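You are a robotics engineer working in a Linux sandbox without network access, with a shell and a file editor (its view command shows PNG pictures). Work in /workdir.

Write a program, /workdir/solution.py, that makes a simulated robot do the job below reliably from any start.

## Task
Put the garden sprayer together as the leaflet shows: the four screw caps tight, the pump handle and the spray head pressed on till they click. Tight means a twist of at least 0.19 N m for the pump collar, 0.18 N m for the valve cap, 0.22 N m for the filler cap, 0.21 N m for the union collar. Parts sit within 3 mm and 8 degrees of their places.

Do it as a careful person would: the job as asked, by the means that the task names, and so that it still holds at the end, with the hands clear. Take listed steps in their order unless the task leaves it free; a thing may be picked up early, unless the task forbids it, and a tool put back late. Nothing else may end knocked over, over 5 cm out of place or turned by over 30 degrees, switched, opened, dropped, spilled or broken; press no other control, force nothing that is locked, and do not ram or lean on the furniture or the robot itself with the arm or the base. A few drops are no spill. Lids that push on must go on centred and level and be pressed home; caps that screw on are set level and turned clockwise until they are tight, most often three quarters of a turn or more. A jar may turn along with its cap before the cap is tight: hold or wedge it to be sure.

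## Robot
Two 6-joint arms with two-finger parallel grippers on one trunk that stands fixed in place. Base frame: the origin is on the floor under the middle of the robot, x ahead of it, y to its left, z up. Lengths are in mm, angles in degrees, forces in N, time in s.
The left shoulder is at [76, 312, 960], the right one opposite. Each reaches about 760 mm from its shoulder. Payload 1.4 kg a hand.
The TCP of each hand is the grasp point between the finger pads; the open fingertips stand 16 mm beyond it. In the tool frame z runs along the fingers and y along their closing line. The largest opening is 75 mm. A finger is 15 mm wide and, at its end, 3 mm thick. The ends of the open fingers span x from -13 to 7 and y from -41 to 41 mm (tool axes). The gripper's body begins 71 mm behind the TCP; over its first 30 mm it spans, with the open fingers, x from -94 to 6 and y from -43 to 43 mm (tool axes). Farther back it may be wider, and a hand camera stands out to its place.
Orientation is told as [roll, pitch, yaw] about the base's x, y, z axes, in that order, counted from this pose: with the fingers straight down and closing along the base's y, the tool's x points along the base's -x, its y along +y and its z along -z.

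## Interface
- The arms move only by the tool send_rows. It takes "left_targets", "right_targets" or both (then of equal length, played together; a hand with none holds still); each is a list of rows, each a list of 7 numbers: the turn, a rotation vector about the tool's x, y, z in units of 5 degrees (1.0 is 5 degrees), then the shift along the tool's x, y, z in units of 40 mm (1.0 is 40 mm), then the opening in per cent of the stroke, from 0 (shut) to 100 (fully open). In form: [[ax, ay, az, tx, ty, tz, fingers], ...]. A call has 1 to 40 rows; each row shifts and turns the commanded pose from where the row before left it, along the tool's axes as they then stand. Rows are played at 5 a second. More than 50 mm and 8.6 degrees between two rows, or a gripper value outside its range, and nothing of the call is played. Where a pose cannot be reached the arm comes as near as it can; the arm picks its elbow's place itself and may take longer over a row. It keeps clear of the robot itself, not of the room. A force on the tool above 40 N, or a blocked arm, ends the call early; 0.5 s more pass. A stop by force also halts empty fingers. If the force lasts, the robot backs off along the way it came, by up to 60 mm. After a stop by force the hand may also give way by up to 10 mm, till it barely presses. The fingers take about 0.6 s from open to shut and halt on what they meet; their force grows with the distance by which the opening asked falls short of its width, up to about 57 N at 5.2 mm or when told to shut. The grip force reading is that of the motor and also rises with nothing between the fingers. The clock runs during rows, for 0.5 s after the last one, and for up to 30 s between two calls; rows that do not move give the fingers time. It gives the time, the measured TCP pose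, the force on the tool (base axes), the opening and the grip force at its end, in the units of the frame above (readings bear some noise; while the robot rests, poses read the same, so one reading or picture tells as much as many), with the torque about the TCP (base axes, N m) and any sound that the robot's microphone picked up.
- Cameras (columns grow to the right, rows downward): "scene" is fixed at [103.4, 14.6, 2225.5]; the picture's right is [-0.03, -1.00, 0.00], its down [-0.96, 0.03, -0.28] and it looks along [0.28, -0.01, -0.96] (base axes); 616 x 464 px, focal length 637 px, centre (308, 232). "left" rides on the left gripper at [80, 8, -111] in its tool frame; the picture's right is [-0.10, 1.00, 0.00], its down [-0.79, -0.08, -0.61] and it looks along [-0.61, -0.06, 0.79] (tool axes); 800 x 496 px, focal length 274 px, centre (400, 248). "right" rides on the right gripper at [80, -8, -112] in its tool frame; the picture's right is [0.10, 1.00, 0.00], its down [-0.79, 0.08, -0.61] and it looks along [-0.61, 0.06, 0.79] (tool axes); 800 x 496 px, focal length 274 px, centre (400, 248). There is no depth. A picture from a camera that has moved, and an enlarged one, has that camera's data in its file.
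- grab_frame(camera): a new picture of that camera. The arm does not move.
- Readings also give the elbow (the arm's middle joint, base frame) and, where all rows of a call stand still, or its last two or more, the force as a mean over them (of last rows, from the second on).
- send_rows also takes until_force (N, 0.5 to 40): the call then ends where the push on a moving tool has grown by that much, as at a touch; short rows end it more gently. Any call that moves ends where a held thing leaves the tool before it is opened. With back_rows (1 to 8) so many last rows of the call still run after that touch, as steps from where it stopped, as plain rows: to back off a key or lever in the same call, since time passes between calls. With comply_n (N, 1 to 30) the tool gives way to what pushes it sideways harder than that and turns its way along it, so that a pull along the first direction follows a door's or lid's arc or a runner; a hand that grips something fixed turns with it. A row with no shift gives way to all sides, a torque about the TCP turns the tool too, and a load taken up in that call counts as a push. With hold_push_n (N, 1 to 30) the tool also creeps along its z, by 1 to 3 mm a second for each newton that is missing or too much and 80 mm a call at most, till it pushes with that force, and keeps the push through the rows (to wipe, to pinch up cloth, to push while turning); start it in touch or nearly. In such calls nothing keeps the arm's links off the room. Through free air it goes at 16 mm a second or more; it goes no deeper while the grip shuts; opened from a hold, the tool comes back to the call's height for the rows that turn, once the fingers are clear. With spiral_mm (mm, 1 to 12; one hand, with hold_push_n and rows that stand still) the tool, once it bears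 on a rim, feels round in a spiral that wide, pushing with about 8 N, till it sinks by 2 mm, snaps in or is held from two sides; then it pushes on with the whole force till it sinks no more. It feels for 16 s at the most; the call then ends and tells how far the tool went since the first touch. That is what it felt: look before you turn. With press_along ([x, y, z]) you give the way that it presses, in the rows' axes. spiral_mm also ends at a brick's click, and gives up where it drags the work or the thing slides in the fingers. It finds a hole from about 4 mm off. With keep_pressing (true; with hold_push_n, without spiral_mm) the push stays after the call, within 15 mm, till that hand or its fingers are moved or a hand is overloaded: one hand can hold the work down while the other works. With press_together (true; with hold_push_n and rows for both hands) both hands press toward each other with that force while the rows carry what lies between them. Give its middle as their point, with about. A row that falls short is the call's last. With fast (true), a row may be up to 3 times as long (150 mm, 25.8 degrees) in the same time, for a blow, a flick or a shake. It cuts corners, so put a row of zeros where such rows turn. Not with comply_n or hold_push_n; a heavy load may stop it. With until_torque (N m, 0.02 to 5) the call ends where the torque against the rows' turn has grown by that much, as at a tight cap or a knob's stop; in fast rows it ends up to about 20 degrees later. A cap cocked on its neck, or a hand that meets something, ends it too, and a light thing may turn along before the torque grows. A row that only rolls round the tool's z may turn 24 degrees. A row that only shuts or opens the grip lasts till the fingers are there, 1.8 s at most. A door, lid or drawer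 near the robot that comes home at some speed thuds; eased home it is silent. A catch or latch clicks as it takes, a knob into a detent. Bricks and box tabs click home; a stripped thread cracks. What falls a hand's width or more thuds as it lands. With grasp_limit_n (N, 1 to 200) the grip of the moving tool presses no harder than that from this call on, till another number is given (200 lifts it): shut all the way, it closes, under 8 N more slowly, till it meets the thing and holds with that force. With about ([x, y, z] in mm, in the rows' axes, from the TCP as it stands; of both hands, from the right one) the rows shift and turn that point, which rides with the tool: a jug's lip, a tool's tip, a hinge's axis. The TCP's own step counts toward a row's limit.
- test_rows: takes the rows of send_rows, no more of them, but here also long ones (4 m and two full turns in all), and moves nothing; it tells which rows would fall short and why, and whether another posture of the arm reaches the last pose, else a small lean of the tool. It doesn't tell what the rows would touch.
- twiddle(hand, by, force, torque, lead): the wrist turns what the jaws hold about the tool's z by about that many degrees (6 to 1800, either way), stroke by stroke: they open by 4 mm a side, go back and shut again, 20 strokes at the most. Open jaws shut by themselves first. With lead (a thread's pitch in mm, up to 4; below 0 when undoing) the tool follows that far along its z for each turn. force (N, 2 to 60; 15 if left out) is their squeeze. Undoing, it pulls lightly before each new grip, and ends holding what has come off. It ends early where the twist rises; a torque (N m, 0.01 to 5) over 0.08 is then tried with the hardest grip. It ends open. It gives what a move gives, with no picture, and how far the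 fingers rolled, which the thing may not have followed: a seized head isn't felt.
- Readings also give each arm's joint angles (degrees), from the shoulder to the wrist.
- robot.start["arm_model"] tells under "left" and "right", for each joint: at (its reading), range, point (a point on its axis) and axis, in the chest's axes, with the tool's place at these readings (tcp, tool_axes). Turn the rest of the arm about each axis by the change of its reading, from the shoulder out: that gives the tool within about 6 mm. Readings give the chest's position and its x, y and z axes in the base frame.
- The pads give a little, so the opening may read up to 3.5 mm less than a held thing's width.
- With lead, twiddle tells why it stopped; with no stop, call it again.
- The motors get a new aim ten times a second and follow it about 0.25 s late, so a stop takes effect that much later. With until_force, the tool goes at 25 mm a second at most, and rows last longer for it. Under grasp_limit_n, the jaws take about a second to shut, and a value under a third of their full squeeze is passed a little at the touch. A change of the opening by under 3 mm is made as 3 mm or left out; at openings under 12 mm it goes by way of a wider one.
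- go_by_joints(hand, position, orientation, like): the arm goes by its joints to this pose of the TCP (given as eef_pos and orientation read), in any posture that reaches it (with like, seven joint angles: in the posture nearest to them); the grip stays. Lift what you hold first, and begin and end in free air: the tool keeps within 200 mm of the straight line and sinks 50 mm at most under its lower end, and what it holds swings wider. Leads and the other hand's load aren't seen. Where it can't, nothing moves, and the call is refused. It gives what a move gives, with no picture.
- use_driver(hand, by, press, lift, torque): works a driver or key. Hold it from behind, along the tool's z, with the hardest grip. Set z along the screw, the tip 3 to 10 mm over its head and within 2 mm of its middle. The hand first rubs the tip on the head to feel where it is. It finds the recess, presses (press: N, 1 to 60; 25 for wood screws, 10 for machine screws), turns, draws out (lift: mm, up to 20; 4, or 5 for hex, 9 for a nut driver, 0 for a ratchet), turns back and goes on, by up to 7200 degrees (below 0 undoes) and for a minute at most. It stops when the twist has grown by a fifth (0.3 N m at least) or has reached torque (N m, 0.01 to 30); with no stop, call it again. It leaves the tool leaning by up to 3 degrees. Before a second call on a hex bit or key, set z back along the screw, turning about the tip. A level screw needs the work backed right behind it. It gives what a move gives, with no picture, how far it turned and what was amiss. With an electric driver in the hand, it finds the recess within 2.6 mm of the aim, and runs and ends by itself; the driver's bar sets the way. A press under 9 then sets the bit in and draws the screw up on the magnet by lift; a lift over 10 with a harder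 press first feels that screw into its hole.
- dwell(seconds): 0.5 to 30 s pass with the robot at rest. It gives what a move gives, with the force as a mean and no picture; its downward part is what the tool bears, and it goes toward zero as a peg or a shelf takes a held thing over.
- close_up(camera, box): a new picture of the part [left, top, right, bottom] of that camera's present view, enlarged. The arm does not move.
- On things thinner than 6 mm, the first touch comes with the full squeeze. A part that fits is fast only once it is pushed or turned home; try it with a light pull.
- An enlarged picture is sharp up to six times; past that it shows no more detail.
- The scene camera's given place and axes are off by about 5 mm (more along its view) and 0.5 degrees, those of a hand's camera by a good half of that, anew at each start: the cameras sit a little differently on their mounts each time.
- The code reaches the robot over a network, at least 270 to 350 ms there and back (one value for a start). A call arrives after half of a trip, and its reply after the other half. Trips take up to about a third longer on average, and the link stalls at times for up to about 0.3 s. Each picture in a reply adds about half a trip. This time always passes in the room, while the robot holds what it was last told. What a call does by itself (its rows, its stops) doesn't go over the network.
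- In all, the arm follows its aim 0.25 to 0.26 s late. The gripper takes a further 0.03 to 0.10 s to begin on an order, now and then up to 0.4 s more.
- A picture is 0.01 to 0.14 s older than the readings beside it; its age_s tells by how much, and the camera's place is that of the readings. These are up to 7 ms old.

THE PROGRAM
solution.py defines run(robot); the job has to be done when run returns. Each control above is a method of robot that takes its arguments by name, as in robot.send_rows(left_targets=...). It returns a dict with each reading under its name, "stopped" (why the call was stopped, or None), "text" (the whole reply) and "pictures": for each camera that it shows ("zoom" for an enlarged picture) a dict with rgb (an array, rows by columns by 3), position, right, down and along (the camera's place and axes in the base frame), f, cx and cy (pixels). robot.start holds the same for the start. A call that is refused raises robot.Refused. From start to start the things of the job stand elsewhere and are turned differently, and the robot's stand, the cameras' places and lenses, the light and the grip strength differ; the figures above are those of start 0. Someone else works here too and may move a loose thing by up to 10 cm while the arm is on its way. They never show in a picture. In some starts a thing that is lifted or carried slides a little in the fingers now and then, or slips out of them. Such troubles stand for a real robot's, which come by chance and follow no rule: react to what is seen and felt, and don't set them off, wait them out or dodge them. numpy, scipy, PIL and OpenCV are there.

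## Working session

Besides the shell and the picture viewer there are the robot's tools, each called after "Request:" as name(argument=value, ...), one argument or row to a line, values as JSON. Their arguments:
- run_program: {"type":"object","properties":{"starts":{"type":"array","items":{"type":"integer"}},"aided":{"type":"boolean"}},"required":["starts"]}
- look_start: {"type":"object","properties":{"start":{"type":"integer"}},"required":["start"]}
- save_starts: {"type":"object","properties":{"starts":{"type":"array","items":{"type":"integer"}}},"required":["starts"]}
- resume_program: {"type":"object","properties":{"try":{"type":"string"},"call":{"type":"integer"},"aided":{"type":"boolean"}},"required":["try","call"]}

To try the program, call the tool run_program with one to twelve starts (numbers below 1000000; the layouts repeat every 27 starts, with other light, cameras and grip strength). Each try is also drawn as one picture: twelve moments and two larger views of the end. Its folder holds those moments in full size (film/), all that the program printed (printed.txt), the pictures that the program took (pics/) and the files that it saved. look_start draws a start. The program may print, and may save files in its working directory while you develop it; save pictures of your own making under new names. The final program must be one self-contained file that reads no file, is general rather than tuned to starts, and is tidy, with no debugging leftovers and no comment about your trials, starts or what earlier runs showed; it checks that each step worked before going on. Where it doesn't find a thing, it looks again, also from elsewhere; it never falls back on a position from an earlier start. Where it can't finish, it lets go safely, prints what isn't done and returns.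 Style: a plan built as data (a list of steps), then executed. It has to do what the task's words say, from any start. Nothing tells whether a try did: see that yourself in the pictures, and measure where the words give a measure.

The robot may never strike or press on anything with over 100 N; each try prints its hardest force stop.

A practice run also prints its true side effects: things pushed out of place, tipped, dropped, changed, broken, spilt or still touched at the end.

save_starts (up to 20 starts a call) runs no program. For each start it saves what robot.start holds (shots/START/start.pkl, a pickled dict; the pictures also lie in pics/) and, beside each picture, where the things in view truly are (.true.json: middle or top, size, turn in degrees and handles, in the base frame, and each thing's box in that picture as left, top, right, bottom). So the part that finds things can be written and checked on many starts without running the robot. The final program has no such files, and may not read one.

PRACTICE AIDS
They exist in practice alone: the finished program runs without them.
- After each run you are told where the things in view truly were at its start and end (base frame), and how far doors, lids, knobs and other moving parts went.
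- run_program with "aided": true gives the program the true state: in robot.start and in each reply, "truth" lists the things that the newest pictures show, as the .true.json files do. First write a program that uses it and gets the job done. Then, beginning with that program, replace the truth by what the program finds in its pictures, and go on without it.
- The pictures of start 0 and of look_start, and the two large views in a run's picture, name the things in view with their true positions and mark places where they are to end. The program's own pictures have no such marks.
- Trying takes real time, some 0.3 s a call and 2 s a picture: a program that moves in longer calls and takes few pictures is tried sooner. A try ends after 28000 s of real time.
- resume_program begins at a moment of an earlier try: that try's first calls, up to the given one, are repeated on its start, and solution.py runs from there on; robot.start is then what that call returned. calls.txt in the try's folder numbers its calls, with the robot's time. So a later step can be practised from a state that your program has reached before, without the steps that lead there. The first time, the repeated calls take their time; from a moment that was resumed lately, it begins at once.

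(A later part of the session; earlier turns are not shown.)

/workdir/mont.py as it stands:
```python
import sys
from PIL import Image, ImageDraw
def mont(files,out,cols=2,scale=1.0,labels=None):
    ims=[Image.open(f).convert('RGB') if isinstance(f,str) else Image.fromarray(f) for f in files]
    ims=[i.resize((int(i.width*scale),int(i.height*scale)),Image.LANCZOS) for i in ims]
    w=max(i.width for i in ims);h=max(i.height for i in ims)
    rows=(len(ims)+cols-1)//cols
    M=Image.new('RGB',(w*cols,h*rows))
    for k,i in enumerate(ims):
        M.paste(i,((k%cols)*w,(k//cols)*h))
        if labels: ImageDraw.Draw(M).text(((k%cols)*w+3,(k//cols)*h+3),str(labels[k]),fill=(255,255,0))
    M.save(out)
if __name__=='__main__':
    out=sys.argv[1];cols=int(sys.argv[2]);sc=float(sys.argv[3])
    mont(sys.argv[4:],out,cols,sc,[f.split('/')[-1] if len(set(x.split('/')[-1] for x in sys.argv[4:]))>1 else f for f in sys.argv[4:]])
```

View /tmp/a.png

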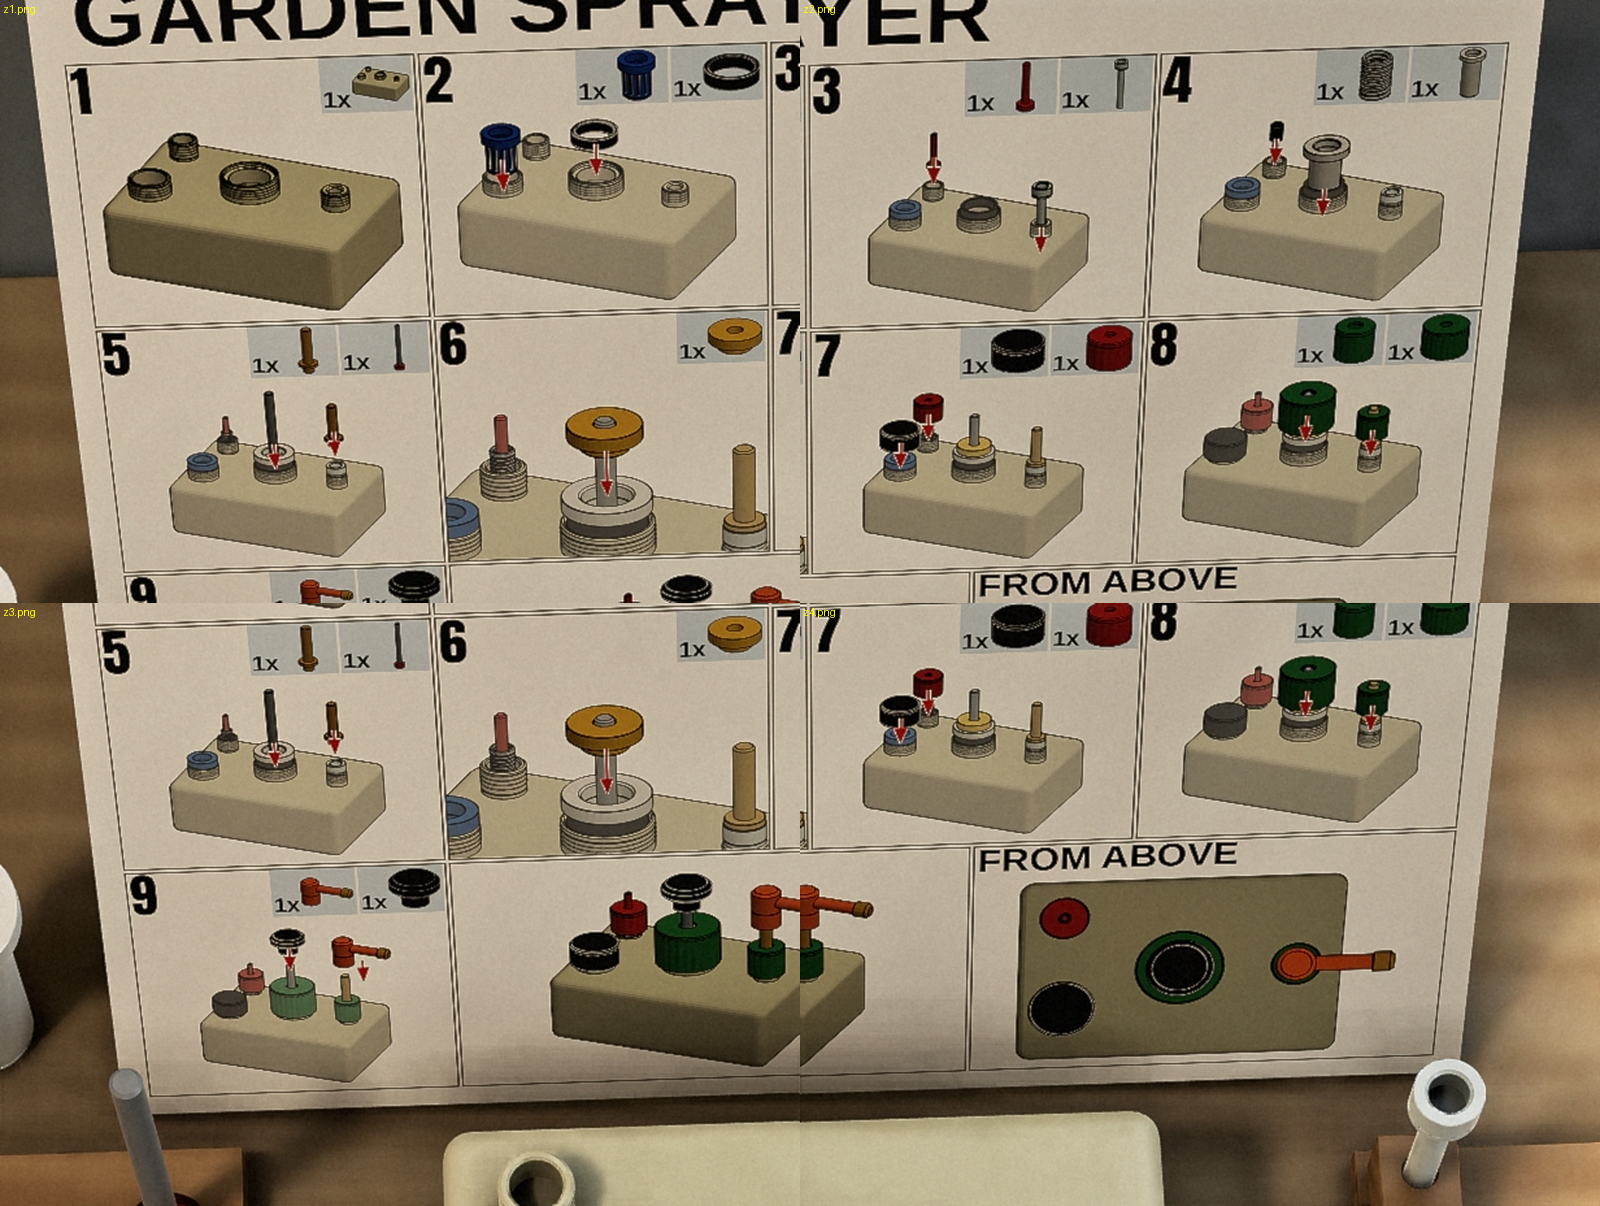

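View /tmp/b.png

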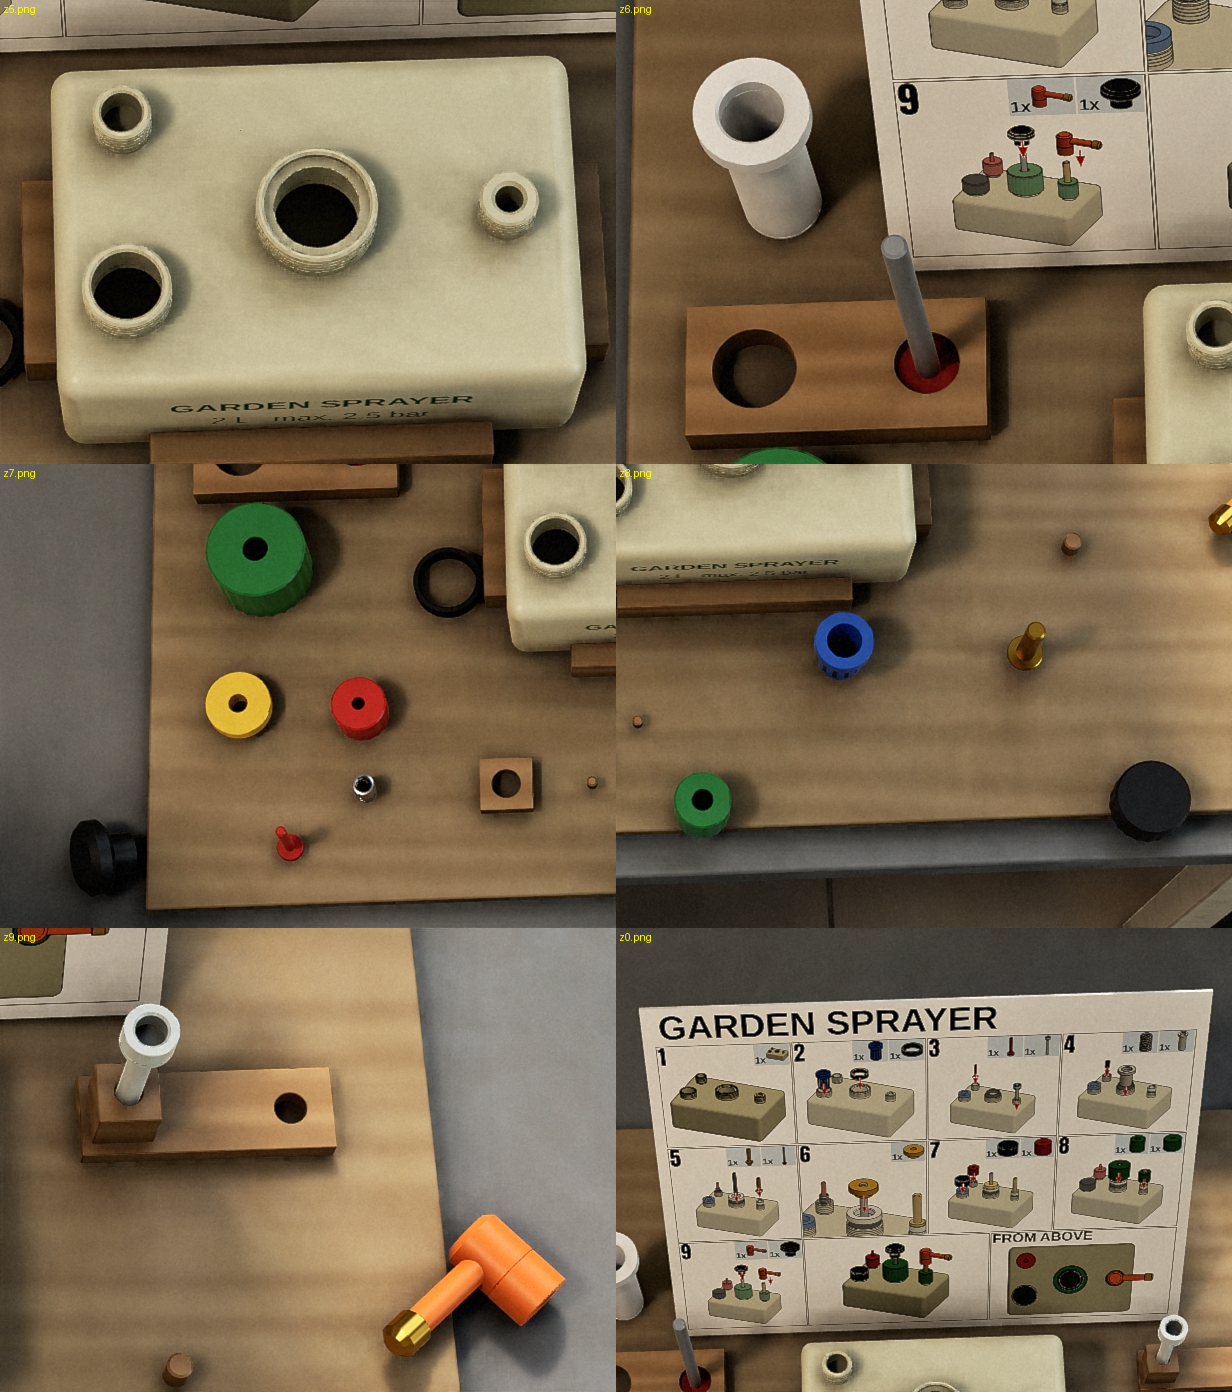

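```bash
cd /workdir; python3 - <<'E'
import json
from PIL import Image
import numpy as np
from mont import mont
T={}
for s in range(14):
    j=json.load(open(f'shots/{s}/pics/000_scene.true.json'))
    for t in j['things']:
        T.setdefault(t['name'],[]).append((s,t))
for n,l in T.items():
    print(n)
    for s,t in l:
        if 'size' in t: print('  ',s,t['centre'],t['size'],t['yaw'],t['tilt'],t['foot_top_z'])
mont([f'shots/{s}/pics/000_scene.png' for s in range(1,7)],'/tmp/a.png',2,1.3)
E
```

```text
neck seal
   0 [575.0, 109.0, 768.0] [41.0, 41.0, 12.0] 79.0 0 [762.0, 774.0]
   1 [385.0, 146.0, 768.0] [41.0, 41.0, 12.0] -55.0 0 [762.0, 774.0]
   2 [390.0, 118.0, 768.0] [41.0, 41.0, 12.0] -114.0 0 [762.0, 774.0]
   3 [365.0, 197.0, 768.0] [41.0, 41.0, 12.0] -90.0 0 [762.0, 774.0]
   4 [434.0, 192.0, 766.0] [41.0, 41.0, 12.0] 82.0 34 [748.0, 783.0]
   5 [350.0, 226.0, 768.0] [41.0, 41.0, 12.0] -20.0 0 [762.0, 774.0]
   6 [374.0, 269.0, 768.0] [41.0, 41.0, 12.0] -154.0 0 [762.0, 774.0]
   7 [581.0, 122.0, 768.0] [41.0, 41.0, 12.0] -79.0 0 [762.0, 774.0]
   8 [392.0, 89.0, 768.0] [41.0, 41.0, 12.0] -82.0 0 [762.0, 774.0]
   9 [627.0, 180.0, 768.0] [41.0, 41.0, 12.0] 177.0 0 [762.0, 774.0]
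   10 [279.0, 81.0, 766.0] [41.0, 41.0, 12.0] -97.0 33 [748.0, 783.0]
   11 [443.0, -27.0, 768.0] [41.0, 41.0, 12.0] -94.0 0 [762.0, 774.0]
   12 [351.0, 75.0, 768.0] [41.0, 41.0, 12.0] 114.0 0 [762.0, 774.0]
   13 [342.0, 119.0, 768.0] [41.0, 41.0, 12.0] -73.0 0 [762.0, 774.0]
pump barrel
   0 [739.0, 223.0, 808.0] [46.0, 46.0, 93.0] 123.0 0 [762.0, 855.0]
   1 [391.0, 236.0, 808.0] [46.0, 46.0, 93.0] -132.0 0 [762.0, 855.0]
   2 [722.0, 182.0, 808.0] [46.0, 46.0, 93.0] -117.0 0 [762.0, 855.0]
   3 [300.0, 188.0, 808.0] [46.0, 46.0, 93.0] 47.0 0 [762.0, 855.0]
   4 [544.0, 30.0, 808.0] [46.0, 46.0, 93.0] 101.0 0 [762.0, 855.0]
   5 [619.0, 334.0, 769.0] [46.0, 46.0, 93.0] 170.0 86 [734.0, 805.0]
   6 [384.0, 197.0, 808.0] [46.0, 46.0, 93.0] -100.0 0 [762.0, 855.0]
   7 [612.0, 243.0, 808.0] [46.0, 46.0, 93.0] 66.0 0 [762.0, 855.0]
   8 [592.0, 181.0, 808.0] [46.0, 46.0, 93.0] -158.0 0 [762.0, 855.0]
   9 [313.0, 177.0, 808.0] [46.0, 46.0, 93.0] -165.0 0 [762.0, 855.0]
   10 [622.0, 331.0, 808.0] [46.0, 46.0, 93.0] -157.0 0 [762.0, 855.0]
   11 [543.0, 223.0, 808.0] [46.0, 46.0, 93.0] 67.0 0 [762.0, 855.0]
   12 [671.0, 69.0, 808.0] [46.0, 46.0, 93.0] 91.0 0 [762.0, 855.0]
   13 [654.0, 253.0, 808.0] [46.0, 46.0, 93.0] -150.0 0 [762.0, 855.0]
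piston rod
   0 [660.0, 162.0, 832.0] [25.0, 25.0, 140.0] -90.0 0 [762.0, 902.0]
   1 [560.0, 112.0, 832.0] [25.0, 25.0, 140.0] -90.0 0 [762.0, 902.0]
   2 [660.0, 62.0, 832.0] [25.0, 25.0, 140.0] -90.0 0 [762.0, 902.0]
   3 [510.0, 212.0, 832.0] [25.0, 25.0, 140.0] -90.0 0 [762.0, 902.0]
   4 [610.0, 62.0, 832.0] [25.0, 25.0, 140.0] -90.0 0 [762.0, 902.0]
   5 [610.0, 162.0, 832.0] [25.0, 25.0, 140.0] -90.0 0 [762.0, 902.0]
   6 [560.0, 212.0, 832.0] [25.0, 25.0, 140.0] -90.0 0 [762.0, 902.0]
   7 [660.0, 162.0, 832.0] [25.0, 25.0, 140.0] -90.0 0 [762.0, 902.0]
   8 [560.0, 62.0, 832.0] [25.0, 25.0, 140.0] -90.0 0 [762.0, 902.0]
   9 [560.0, 62.0, 832.0] [25.0, 25.0, 140.0] -90.0 0 [762.0, 902.0]
   10 [560.0, 212.0, 832.0] [25.0, 25.0, 140.0] -90.0 0 [762.0, 902.0]
   11 [610.0, 112.0, 832.0] [25.0, 25.0, 140.0] -90.0 0 [762.0, 902.0]
   12 [610.0, 12.0, 832.0] [25.0, 25.0, 140.0] -90.0 0 [762.0, 902.0]
   13 [610.0, 162.0, 832.0] [25.0, 25.0, 140.0] -90.0 0 [762.0, 902.0]
guide bush
   0 [502.0, 232.0, 770.0] [38.0, 38.0, 17.0] 33.0 0 [762.0, 779.0]
   1 [302.0, 177.0, 770.0] [38.0, 38.0, 17.0] -165.0 0 [762.0, 779.0]
   2 [519.0, 36.0, 770.0] [38.0, 38.0, 17.0] 161.0 0 [762.0, 779.0]
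   3 [450.0, 161.0, 770.0] [38.0, 38.0, 17.0] -146.0 0 [762.0, 779.0]
   4 [367.0, -79.0, 770.0] [38.0, 38.0, 17.0] -63.0 0 [762.0, 779.0]
   5 [688.0, 229.0, 770.0] [38.0, 38.0, 17.0] 161.0 0 [762.0, 779.0]
   6 [485.0, 197.0, 770.0] [38.0, 38.0, 17.0] -90.0 0 [762.0, 779.0]
   7 [420.0, 249.0, 770.0] [38.0, 38.0, 17.0] -126.0 0 [762.0, 779.0]
   8 [498.0, 13.0, 770.0] [38.0, 38.0, 17.0] 127.0 0 [762.0, 779.0]
   9 [450.0, 13.0, 770.0] [38.0, 38.0, 17.0] -34.0 0 [762.0, 779.0]
   10 [403.0, 162.0, 770.0] [38.0, 38.0, 17.0] -100.0 0 [762.0, 779.0]
   11 [457.0, 160.0, 770.0] [38.0, 38.0, 17.0] -106.0 0 [762.0, 779.0]
   12 [487.0, -32.0, 770.0] [38.0, 38.0, 17.0] -43.0 0 [762.0, 779.0]
   13 [396.0, 5.0, 770.0] [38.0, 38.0, 17.0] -142.0 0 [762.0, 779.0]
valve pin
   0 [418.0, 203.0, 786.0] [15.0, 15.0, 48.0] 91.0 0 [762.0, 810.0]
   1 [396.0, 27.0, 786.0] [15.0, 15.0, 48.0] 38.0 0 [762.0, 810.0]
   2 [448.0, 127.0, 786.0] [15.0, 15.0, 48.0] -22.0 0 [762.0, 810.0]
   3 [362.0, 300.0, 786.0] [15.0, 15.0, 48.0] -44.0 0 [762.0, 810.0]
   4 [367.0, -29.0, 786.0] [15.0, 15.0, 48.0] -15.0 0 [762.0, 810.0]
   5 [376.0, 6.0, 786.0] [15.0, 15.0, 48.0] 15.0 0 [762.0, 810.0]
   6 [308.0, 272.0, 786.0] [15.0, 15.0, 48.0] -36.0 0 [762.0, 810.0]
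   7 [568.0, 181.0, 786.0] [15.0, 15.0, 48.0] 0.0 0 [762.0, 810.0]
   8 [459.0, 72.0, 786.0] [15.0, 15.0, 48.0] -175.0 0 [762.0, 810.0]
   9 [321.0, -72.0, 786.0] [15.0, 15.0, 48.0] -87.0 0 [762.0, 810.0]
   10 [485.0, 150.0, 786.0] [15.0, 15.0, 48.0] -140.0 0 [762.0, 810.0]
   11 [483.0, 70.0, 786.0] [15.0, 15.0, 48.0] -115.0 0 [762.0, 810.0]
   12 [340.0, -105.0, 786.0] [15.0, 15.0, 48.0] -40.0 0 [762.0, 810.0]
   13 [436.0, 87.0, 786.0] [15.0, 15.0, 48.0] -168.0 0 [762.0, 810.0]
valve spring
   0 [450.0, 159.0, 772.0] [13.0, 13.0, 20.0] 0.0 0 [762.0, 782.0]
   1 [505.0, 235.0, 772.0] [13.0, 13.0, 20.0] 137.0 0 [762.0, 782.0]
   2 [408.0, 25.0, 772.0] [13.0, 13.0, 20.0] 131.0 0 [762.0, 782.0]
   3 [281.0, 285.0, 772.0] [13.0, 13.0, 20.0] 100.0 0 [762.0, 782.0]
   4 [392.0, 13.0, 772.0] [13.0, 13.0, 20.0] 10.0 0 [762.0, 782.0]
   5 [397.0, 185.0, 772.0] [13.0, 13.0, 20.0] 108.0 0 [762.0, 782.0]
   6 [298.0, 181.0, 772.0] [13.0, 13.0, 20.0] -72.0 0 [762.0, 782.0]
   7 [404.0, 198.0, 772.0] [13.0, 13.0, 20.0] -51.0 0 [762.0, 782.0]
   8 [315.0, -43.0, 772.0] [13.0, 13.0, 20.0] -70.0 0 [762.0, 782.0]
   9 [496.0, 11.0, 772.0] [13.0, 13.0, 20.0] -16.0 0 [762.0, 782.0]
   10 [278.0, 249.0, 760.0] [13.0, 13.0, 20.0] 68.0 0 [750.0, 770.0]
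   11 [451.0, 15.0, 772.0] [13.0, 13.0, 20.0] -4.0 0 [762.0, 782.0]
   12 [408.0, 36.0, 772.0] [13.0, 13.0, 20.0] 33.0 0 [762.0, 782.0]
   13 [404.0, 113.0, 772.0] [13.0, 13.0, 20.0] -168.0 0 [762.0, 782.0]
filler sieve
   0 [485.0, -95.0, 783.0] [34.0, 34.0, 43.0] -20.0 0 [762.0, 805.0]
   1 [505.0, -301.0, 783.0] [34.0, 34.0, 43.0] -11.0 0 [762.0, 805.0]
   2 [409.0, -188.0, 783.0] [34.0, 34.0, 43.0] 19.0 0 [762.0, 805.0]
   3 [259.0, -26.0, 783.0] [34.0, 34.0, 43.0] -127.0 0 [762.0, 805.0]
   4 [374.0, -238.0, 783.0] [34.0, 34.0, 43.0] -114.0 0 [762.0, 805.0]
   5 [353.0, -112.0, 783.0] [34.0, 34.0, 43.0] -105.0 0 [762.0, 805.0]
   6 [377.0, -180.0, 783.0] [34.0, 34.0, 43.0] -167.0 0 [762.0, 805.0]
   7 [398.0, -256.0, 783.0] [34.0, 34.0, 43.0] 109.0 0 [762.0, 805.0]
   8 [307.0, -120.0, 783.0] [34.0, 34.0, 43.0] -27.0 0 [762.0, 805.0]
   9 [350.0, -169.0, 783.0] [34.0, 34.0, 43.0] -22.0 0 [762.0, 805.0]
   10 [469.0, -203.0, 783.0] [34.0, 34.0, 43.0] -118.0 0 [762.0, 805.0]
   11 [347.0, -290.0, 783.0] [34.0, 34.0, 43.0] 155.0 0 [762.0, 805.0]
   12 [340.0, -214.0, 783.0] [34.0, 34.0, 43.0] 64.0 0 [762.0, 805.0]
   13 [423.0, -66.0, 783.0] [34.0, 34.0, 43.0] -19.0 0 [762.0, 805.0]
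dip tube
   0 [660.0, -223.0, 811.0] [22.0, 22.0, 99.0] -90.0 0 [762.0, 861.0]
   1 [560.0, -273.0, 811.0] [22.0, 22.0, 99.0] -90.0 0 [762.0, 861.0]
   2 [660.0, -323.0, 811.0] [22.0, 22.0, 99.0] -90.0 0 [762.0, 861.0]
   3 [510.0, -173.0, 811.0] [22.0, 22.0, 99.0] -90.0 0 [762.0, 861.0]
   4 [610.0, -323.0, 811.0] [22.0, 22.0, 99.0] -90.0 0 [762.0, 861.0]
   5 [610.0, -223.0, 811.0] [22.0, 22.0, 99.0] -90.0 0 [762.0, 861.0]
   6 [560.0, -173.0, 811.0] [22.0, 22.0, 99.0] -90.0 0 [762.0, 861.0]
   7 [660.0, -223.0, 811.0] [22.0, 22.0, 99.0] -90.0 0 [762.0, 861.0]
   8 [560.0, -323.0, 811.0] [22.0, 22.0, 99.0] -90.0 0 [762.0, 861.0]
   9 [560.0, -323.0, 811.0] [22.0, 22.0, 99.0] -90.0 0 [762.0, 861.0]
   10 [560.0, -173.0, 811.0] [22.0, 22.0, 99.0] -90.0 0 [762.0, 861.0]
   11 [610.0, -273.0, 811.0] [22.0, 22.0, 99.0] -90.0 0 [762.0, 861.0]
   12 [610.0, -373.0, 811.0] [22.0, 22.0, 99.0] -90.0 0 [762.0, 861.0]
   13 [610.0, -223.0, 811.0] [22.0, 22.0, 99.0] -90.0 0 [762.0, 861.0]
brass riser
   0 [482.0, -204.0, 793.0] [21.0, 21.0, 62.0] 161.0 0 [762.0, 824.0]
   1 [642.0, -378.0, 793.0] [21.0, 21.0, 62.0] -169.0 0 [762.0, 824.0]
   2 [480.0, -118.0, 793.0] [21.0, 21.0, 62.0] -87.0 0 [762.0, 824.0]
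   3 [392.0, -125.0, 793.0] [21.0, 21.0, 62.0] 52.0 0 [762.0, 824.0]
   4 [555.0, -284.0, 793.0] [21.0, 21.0, 62.0] -98.0 0 [762.0, 824.0]
   5 [591.0, -406.0, 758.0] [21.0, 21.0, 62.0] -174.0 96 [743.0, 774.0]
   6 [586.0, -264.0, 793.0] [21.0, 21.0, 62.0] 104.0 0 [762.0, 824.0]
   7 [474.0, -301.0, 793.0] [21.0, 21.0, 62.0] -3.0 0 [762.0, 824.0]
   8 [592.0, -409.0, 793.0] [21.0, 21.0, 62.0] 171.0 0 [762.0, 824.0]
   9 [493.0, -416.0, 793.0] [21.0, 21.0, 62.0] 1.0 0 [762.0, 824.0]
   10 [444.0, -284.0, 793.0] [21.0, 21.0, 62.0] 73.0 0 [762.0, 824.0]
   11 [674.0, -384.0, 793.0] [21.0, 21.0, 62.0] 67.0 0 [762.0, 824.0]
   12 [540.0, -484.0, 793.0] [21.0, 21.0, 62.0] -117.0 0 [762.0, 824.0]
   13 [644.0, -318.0, 793.0] [21.0, 21.0, 62.0] 44.0 0 [762.0, 824.0]
pump collar
   0 [588.0, 219.0, 783.0] [58.0, 58.0, 43.0] 137.0 0 [762.0, 805.0]
   1 [475.0, 182.0, 783.0] [58.0, 58.0, 43.0] -90.0 0 [762.0, 805.0]
   2 [575.0, 132.0, 783.0] [58.0, 58.0, 43.0] -90.0 0 [762.0, 805.0]
   3 [440.0, 314.0, 783.0] [58.0, 58.0, 43.0] -94.0 0 [762.0, 805.0]
   4 [525.0, 132.0, 783.0] [58.0, 58.0, 43.0] -90.0 0 [762.0, 805.0]
   5 [502.0, 136.0, 783.0] [58.0, 58.0, 43.0] 14.0 0 [762.0, 805.0]
   6 [478.0, 318.0, 783.0] [58.0, 58.0, 43.0] 167.0 0 [762.0, 805.0]
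   7 [438.0, 12.0, 783.0] [58.0, 58.0, 43.0] -132.0 0 [762.0, 805.0]
   8 [473.0, 166.0, 783.0] [58.0, 58.0, 43.0] 157.0 0 [762.0, 805.0]
   9 [475.0, 132.0, 783.0] [58.0, 58.0, 43.0] -90.0 0 [762.0, 805.0]
   10 [383.0, 350.0, 780.0] [58.0, 58.0, 43.0] -167.0 20 [748.0, 812.0]
   11 [376.0, 182.0, 783.0] [58.0, 58.0, 43.0] -92.0 0 [762.0, 805.0]
   12 [525.0, 133.0, 783.0] [58.0, 58.0, 43.0] -1.0 0 [762.0, 805.0]
   13 [539.0, 260.0, 783.0] [58.0, 58.0, 43.0] 115.0 0 [762.0, 805.0]
pump handle
   0 [416.0, 310.0, 768.0] [44.0, 44.0, 30.0] -24.0 62 [734.0, 801.0]
   1 [628.0, 178.0, 777.0] [44.0, 44.0, 30.0] -149.0 0 [762.0, 792.0]
   2 [477.0, 184.0, 777.0] [44.0, 44.0, 30.0] 94.0 0 [762.0, 792.0]
   3 [334.0, 70.0, 777.0] [44.0, 44.0, 30.0] 38.0 0 [762.0, 792.0]
   4 [359.0, 72.0, 777.0] [44.0, 44.0, 30.0] -54.0 0 [762.0, 792.0]
   5 [442.0, 263.0, 777.0] [44.0, 44.0, 30.0] -130.0 0 [762.0, 792.0]
   6 [654.0, 303.0, 777.0] [44.0, 44.0, 30.0] -175.0 0 [762.0, 792.0]
   7 [519.0, 245.0, 777.0] [44.0, 44.0, 30.0] -157.0 0 [762.0, 792.0]
   8 [326.0, 154.0, 777.0] [44.0, 44.0, 30.0] 92.0 0 [762.0, 792.0]
   9 [390.0, 132.0, 777.0] [44.0, 44.0, 30.0] -90.0 0 [762.0, 792.0]
   10 [360.0, 270.0, 777.0] [44.0, 44.0, 30.0] -7.0 0 [762.0, 792.0]
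   11 [337.0, 86.0, 777.0] [44.0, 44.0, 30.0] -156.0 0 [762.0, 792.0]
   12 [520.0, 58.0, 777.0] [44.0, 44.0, 30.0] -134.0 0 [762.0, 792.0]
   13 [452.0, 268.0, 777.0] [44.0, 44.0, 30.0] 7.0 0 [762.0, 792.0]
valve cap
   0 [497.0, 161.0, 775.0] [32.0, 32.0, 26.0] 3.0 0 [762.0, 788.0]
   1 [301.0, 27.0, 775.0] [32.0, 32.0, 26.0] -166.0 0 [762.0, 788.0]
   2 [464.0, 35.0, 775.0] [32.0, 32.0, 26.0] 100.0 0 [762.0, 788.0]
   3 [247.0, 62.0, 775.0] [32.0, 32.0, 26.0] -150.0 0 [762.0, 788.0]
   4 [350.0, 136.0, 775.0] [32.0, 32.0, 26.0] 92.0 0 [762.0, 788.0]
   5 [449.0, 35.0, 775.0] [32.0, 32.0, 26.0] 176.0 0 [762.0, 788.0]
   6 [295.0, 92.0, 775.0] [32.0, 32.0, 26.0] 24.0 0 [762.0, 788.0]
   7 [395.0, 92.0, 775.0] [32.0, 32.0, 26.0] 168.0 0 [762.0, 788.0]
   8 [299.0, 83.0, 775.0] [32.0, 32.0, 26.0] 100.0 0 [762.0, 788.0]
   9 [384.0, 21.0, 775.0] [32.0, 32.0, 26.0] 105.0 0 [762.0, 788.0]
   10 [345.0, 192.0, 775.0] [32.0, 32.0, 26.0] -90.0 0 [762.0, 788.0]
   11 [347.0, 2.0, 775.0] [32.0, 32.0, 26.0] -178.0 0 [762.0, 788.0]
   12 [560.0, -46.0, 775.0] [32.0, 32.0, 26.0] 4.0 0 [762.0, 788.0]
   13 [364.0, 186.0, 775.0] [32.0, 32.0, 26.0] 42.0 0 [762.0, 788.0]
filler cap
   0 [390.0, -270.0, 774.0] [44.0, 44.0, 24.0] 97.0 0 [762.0, 786.0]
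   1 [291.0, -227.0, 774.0] [44.0, 44.0, 24.0] 26.0 0 [762.0, 786.0]
   2 [467.0, -249.0, 774.0] [44.0, 44.0, 24.0] 2.0 0 [762.0, 786.0]
   3 [266.0, -234.0, 774.0] [44.0, 44.0, 24.0] -43.0 0 [762.0, 786.0]
   4 [348.0, -296.0, 774.0] [44.0, 44.0, 24.0] 91.0 0 [762.0, 786.0]
   5 [556.0, -247.0, 774.0] [44.0, 44.0, 24.0] 31.0 0 [762.0, 786.0]
   6 [295.0, -1.0, 774.0] [44.0, 44.0, 24.0] -77.0 0 [762.0, 786.0]
   7 [536.0, -294.0, 774.0] [44.0, 44.0, 24.0] 23.0 0 [762.0, 786.0]
   8 [504.0, -388.0, 774.0] [44.0, 44.0, 24.0] 90.0 0 [762.0, 786.0]
   9 [483.0, -283.0, 774.0] [44.0, 44.0, 24.0] 23.0 0 [762.0, 786.0]
   10 [357.0, -267.0, 774.0] [44.0, 44.0, 24.0] 89.0 0 [762.0, 786.0]
   11 [439.0, -123.0, 774.0] [44.0, 44.0, 24.0] 158.0 0 [762.0, 786.0]
   12 [536.0, -422.0, 774.0] [44.0, 44.0, 24.0] -147.0 0 [762.0, 786.0]
   13 [508.0, -182.0, 774.0] [44.0, 44.0, 24.0] -140.0 0 [762.0, 786.0]
union collar
   0 [396.0, -9.0, 778.0] [33.0, 33.0, 32.0] 110.0 0 [762.0, 794.0]
   1 [287.0, -156.0, 778.0] [33.0, 33.0, 32.0] -159.0 0 [762.0, 794.0]
   2 [497.0, -348.0, 778.0] [33.0, 33.0, 32.0] 42.0 0 [762.0, 794.0]
   3 [502.0, -285.0, 778.0] [33.0, 33.0, 32.0] 83.0 0 [762.0, 794.0]
   4 [436.0, -294.0, 778.0] [33.0, 33.0, 32.0] 75.0 0 [762.0, 794.0]
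   5 [409.0, -124.0, 778.0] [33.0, 33.0, 32.0] -150.0 0 [762.0, 794.0]
   6 [345.0, -242.0, 778.0] [33.0, 33.0, 32.0] 170.0 0 [762.0, 794.0]
   7 [609.0, -177.0, 778.0] [33.0, 33.0, 32.0] 135.0 0 [762.0, 794.0]
   8 [458.0, -286.0, 778.0] [33.0, 33.0, 32.0] -93.0 0 [762.0, 794.0]
   9 [346.0, -284.0, 778.0] [33.0, 33.0, 32.0] 39.0 0 [762.0, 794.0]
   10 [453.0, -123.0, 778.0] [33.0, 33.0, 32.0] 131.0 0 [762.0, 794.0]
   11 [342.0, -139.0, 778.0] [33.0, 33.0, 32.0] 72.0 0 [762.0, 794.0]
   12 [665.0, -439.0, 778.0] [33.0, 33.0, 32.0] -136.0 0 [762.0, 794.0]
   13 [567.0, -261.0, 778.0] [33.0, 33.0, 32.0] 97.0 0 [762.0, 794.0]
spray head
   0 [574.0, -357.0, 768.0] [77.0, 26.0, 42.0] 132.0 90 [747.0, 790.0]
   1 [404.0, -268.0, 773.0] [77.0, 26.0, 42.0] 92.0 90 [757.0, 789.0]
   2 [396.0, -311.0, 773.0] [77.0, 26.0, 42.0] 68.0 90 [757.0, 789.0]
   3 [372.0, -279.0, 773.0] [77.0, 26.0, 42.0] 106.0 88 [756.0, 789.0]
   4 [465.0, -451.0, 770.0] [77.0, 26.0, 42.0] 111.0 89 [747.0, 792.0]
   5 [415.0, -290.0, 773.0] [77.0, 26.0, 42.0] 141.0 90 [757.0, 789.0]
   6 [466.0, -287.0, 773.0] [77.0, 26.0, 42.0] 14.0 90 [757.0, 789.0]
   7 [392.0, -176.0, 770.0] [77.0, 26.0, 42.0] 1.0 90 [747.0, 794.0]
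   8 [373.0, -377.0, 773.0] [77.0, 26.0, 42.0] -142.0 90 [757.0, 789.0]
   9 [335.0, -391.0, 773.0] [77.0, 26.0, 42.0] -39.0 90 [757.0, 789.0]
   10 [530.0, -312.0, 769.0] [77.0, 26.0, 42.0] 167.0 67 [747.0, 791.0]
   11 [525.0, -379.0, 773.0] [77.0, 26.0, 42.0] 47.0 90 [757.0, 789.0]
   12 [351.0, -428.0, 773.0] [77.0, 26.0, 42.0] -99.0 90 [757.0, 789.0]
   13 [432.0, -289.0, 773.0] [77.0, 26.0, 42.0] -34.0 90 [757.0, 789.0]
green tube
sprayer tank
   2 [600.0, -133.0, 809.0] [210.0, 140.0, 94.0] -90.0 0 [762.0, 856.0]
   3 [450.0, 17.0, 809.0] [210.0, 140.0, 94.0] -90.0 0 [762.0, 856.0]
   4 [550.0, -133.0, 809.0] [210.0, 140.0, 94.0] -90.0 0 [762.0, 856.0]
   6 [500.0, 17.0, 809.0] [210.0, 140.0, 94.0] -90.0 0 [762.0, 856.0]
   8 [500.0, -133.0, 809.0] [210.0, 140.0, 94.0] -90.0 0 [762.0, 856.0]
   9 [500.0, -133.0, 809.0] [210.0, 140.0, 94.0] -90.0 0 [762.0, 856.0]
   11 [550.0, -83.0, 809.0] [210.0, 140.0, 94.0] -90.0 0 [762.0, 856.0]
```

View /tmp/a.png

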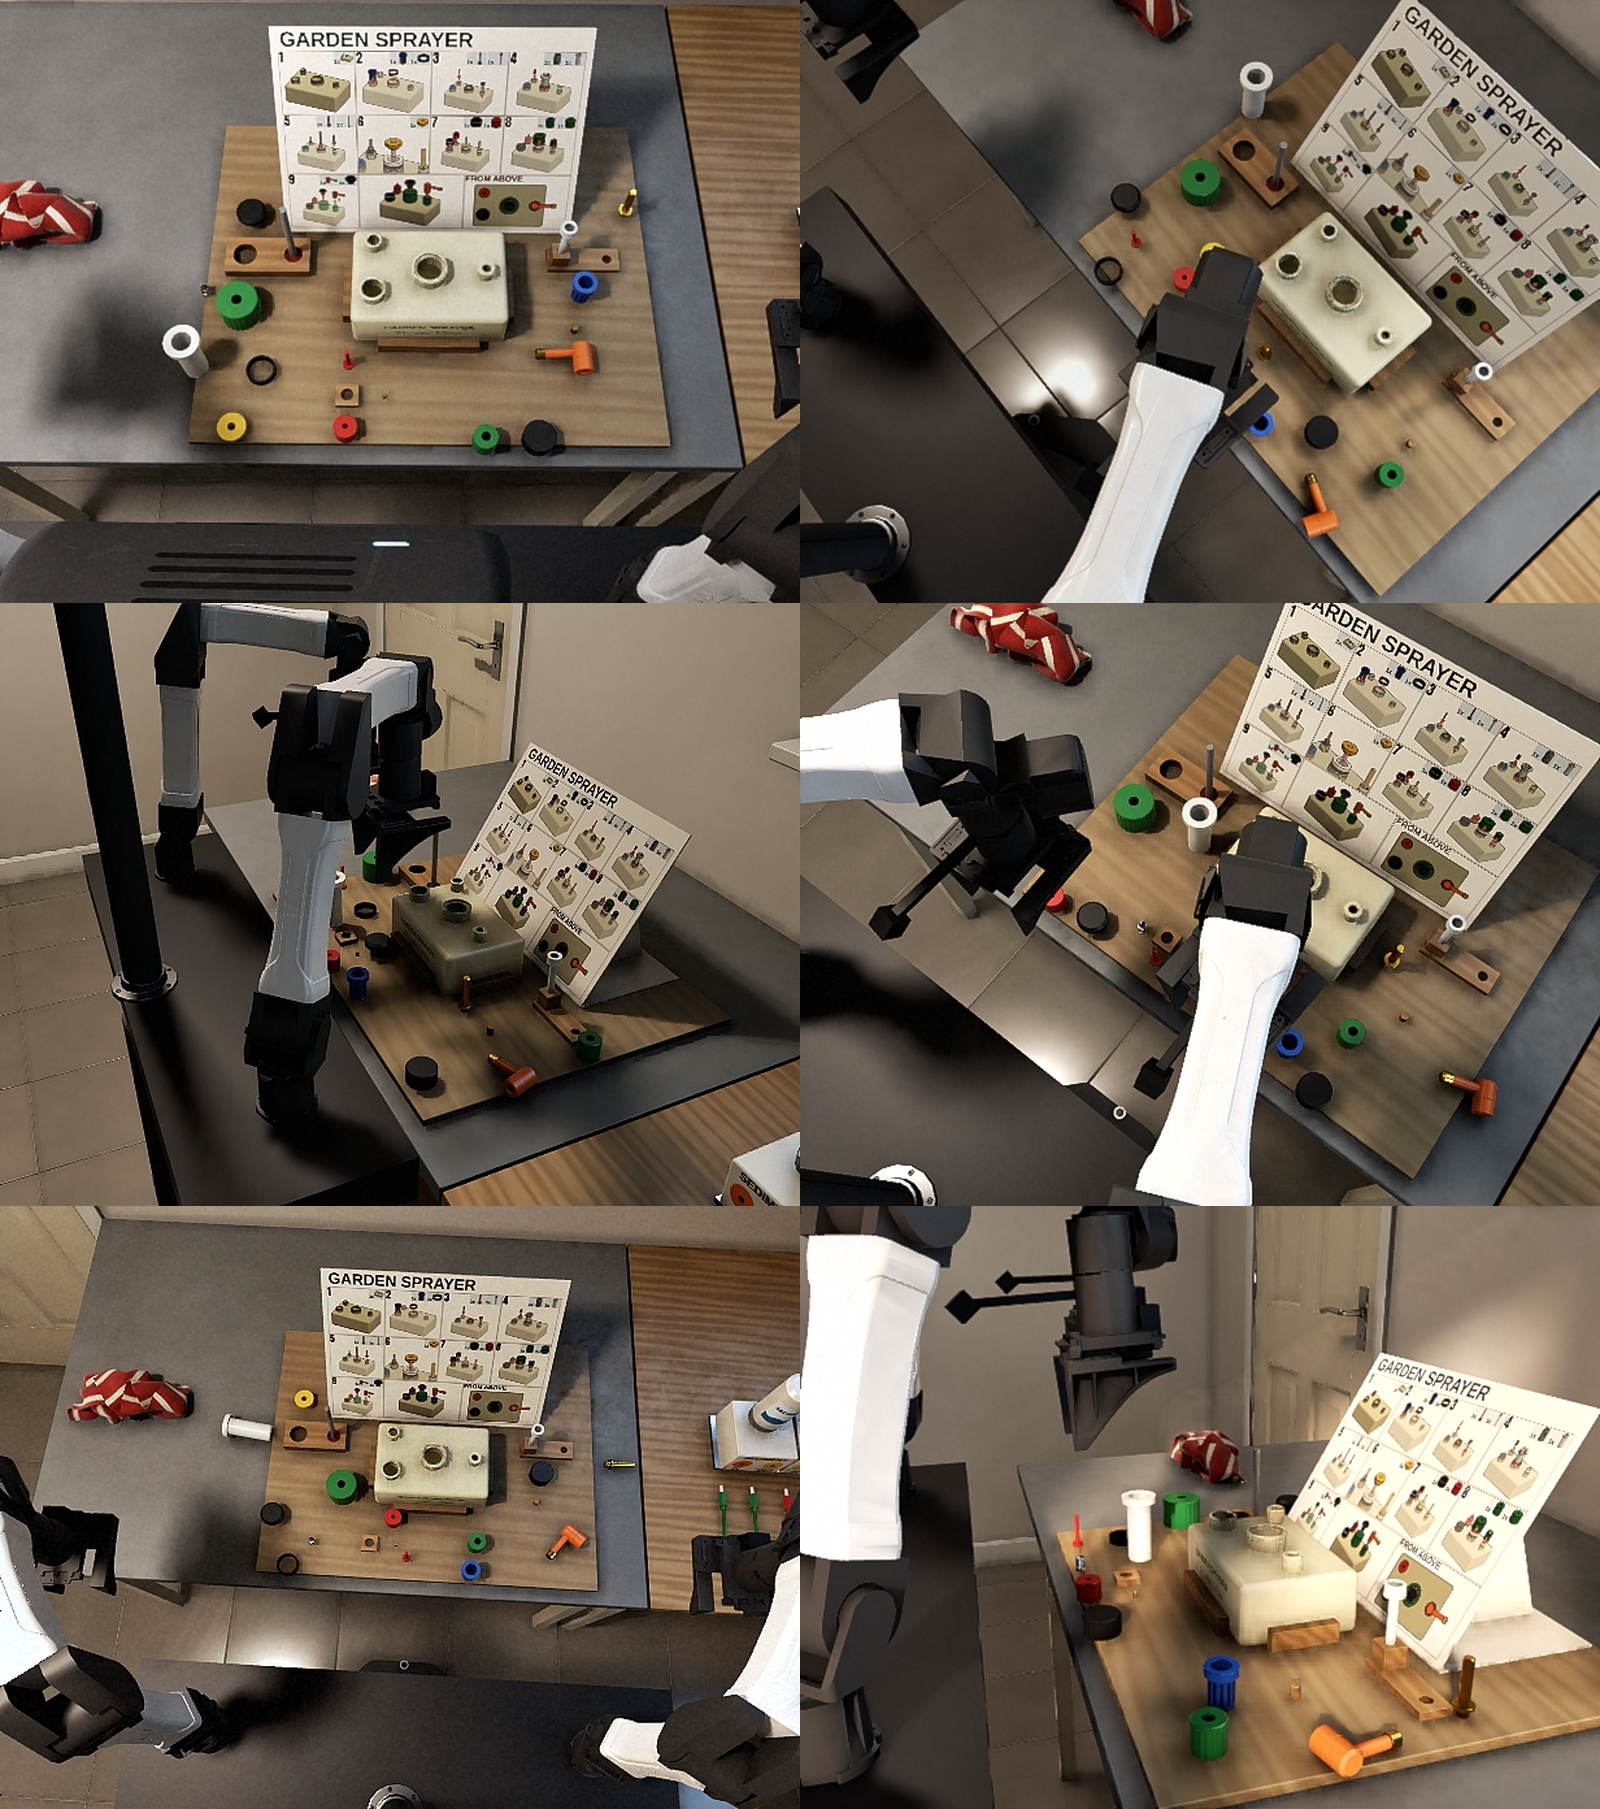

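Request:
save_starts(
  starts=[14,15,16,17,18,19,20,21,22,23,24,25,26,27,28,29,30,31,32,33],
)

```text
shots/14: start.pkl, pics/000_scene.true.json, pics/000_right.true.json, pics/000_left.true.json
shots/15: start.pkl, pics/000_scene.true.json, pics/000_right.true.json, pics/000_left.true.json
shots/16: start.pkl, pics/000_scene.true.json, pics/000_right.true.json, pics/000_left.true.json
shots/17: start.pkl, pics/000_scene.true.json, pics/000_right.true.json, pics/000_left.true.json
shots/18: start.pkl, pics/000_scene.true.json, pics/000_right.true.json, pics/000_left.true.json
shots/19: start.pkl, pics/000_scene.true.json, pics/000_right.true.json, pics/000_left.true.json
shots/20: start.pkl, pics/000_scene.true.json, pics/000_right.true.json, pics/000_left.true.json
shots/21: start.pkl, pics/000_scene.true.json, pics/000_right.true.json, pics/000_left.true.json
shots/22: start.pkl, pics/000_scene.true.json, pics/000_right.true.json, pics/000_left.true.json
shots/23: start.pkl, pics/000_scene.true.json, pics/000_right.true.json, pics/000_left.true.json
shots/24: start.pkl, pics/000_scene.true.json, pics/000_right.true.json, pics/000_left.true.json
shots/25: start.pkl, pics/000_scene.true.json, pics/000_right.true.json, pics/000_left.true.json
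shots/26: start.pkl, pics/000_scene.true.json, pics/000_right.true.json, pics/000_left.true.json
shots/27: start.pkl, pics/000_scene.true.json, pics/000_right.true.json, pics/000_left.true.json
shots/28: start.pkl, pics/000_scene.true.json, pics/000_right.true.json, pics/000_left.true.json
shots/29: start.pkl, pics/000_scene.true.json, pics/000_right.true.json, pics/000_left.true.json
shots/30: start.pkl, pics/000_scene.true.json, pics/000_right.true.json, pics/000_left.true.json
shots/31: start.pkl, pics/000_scene.true.json, pics/000_right.true.json, pics/000_left.true.json
shots/32: start.pkl, pics/000_scene.true.json, pics/000_right.true.json, pics/000_left.true.json
shots/33: start.pkl, pics/000_scene.true.json, pics/000_right.true.json, pics/000_left.true.json
```

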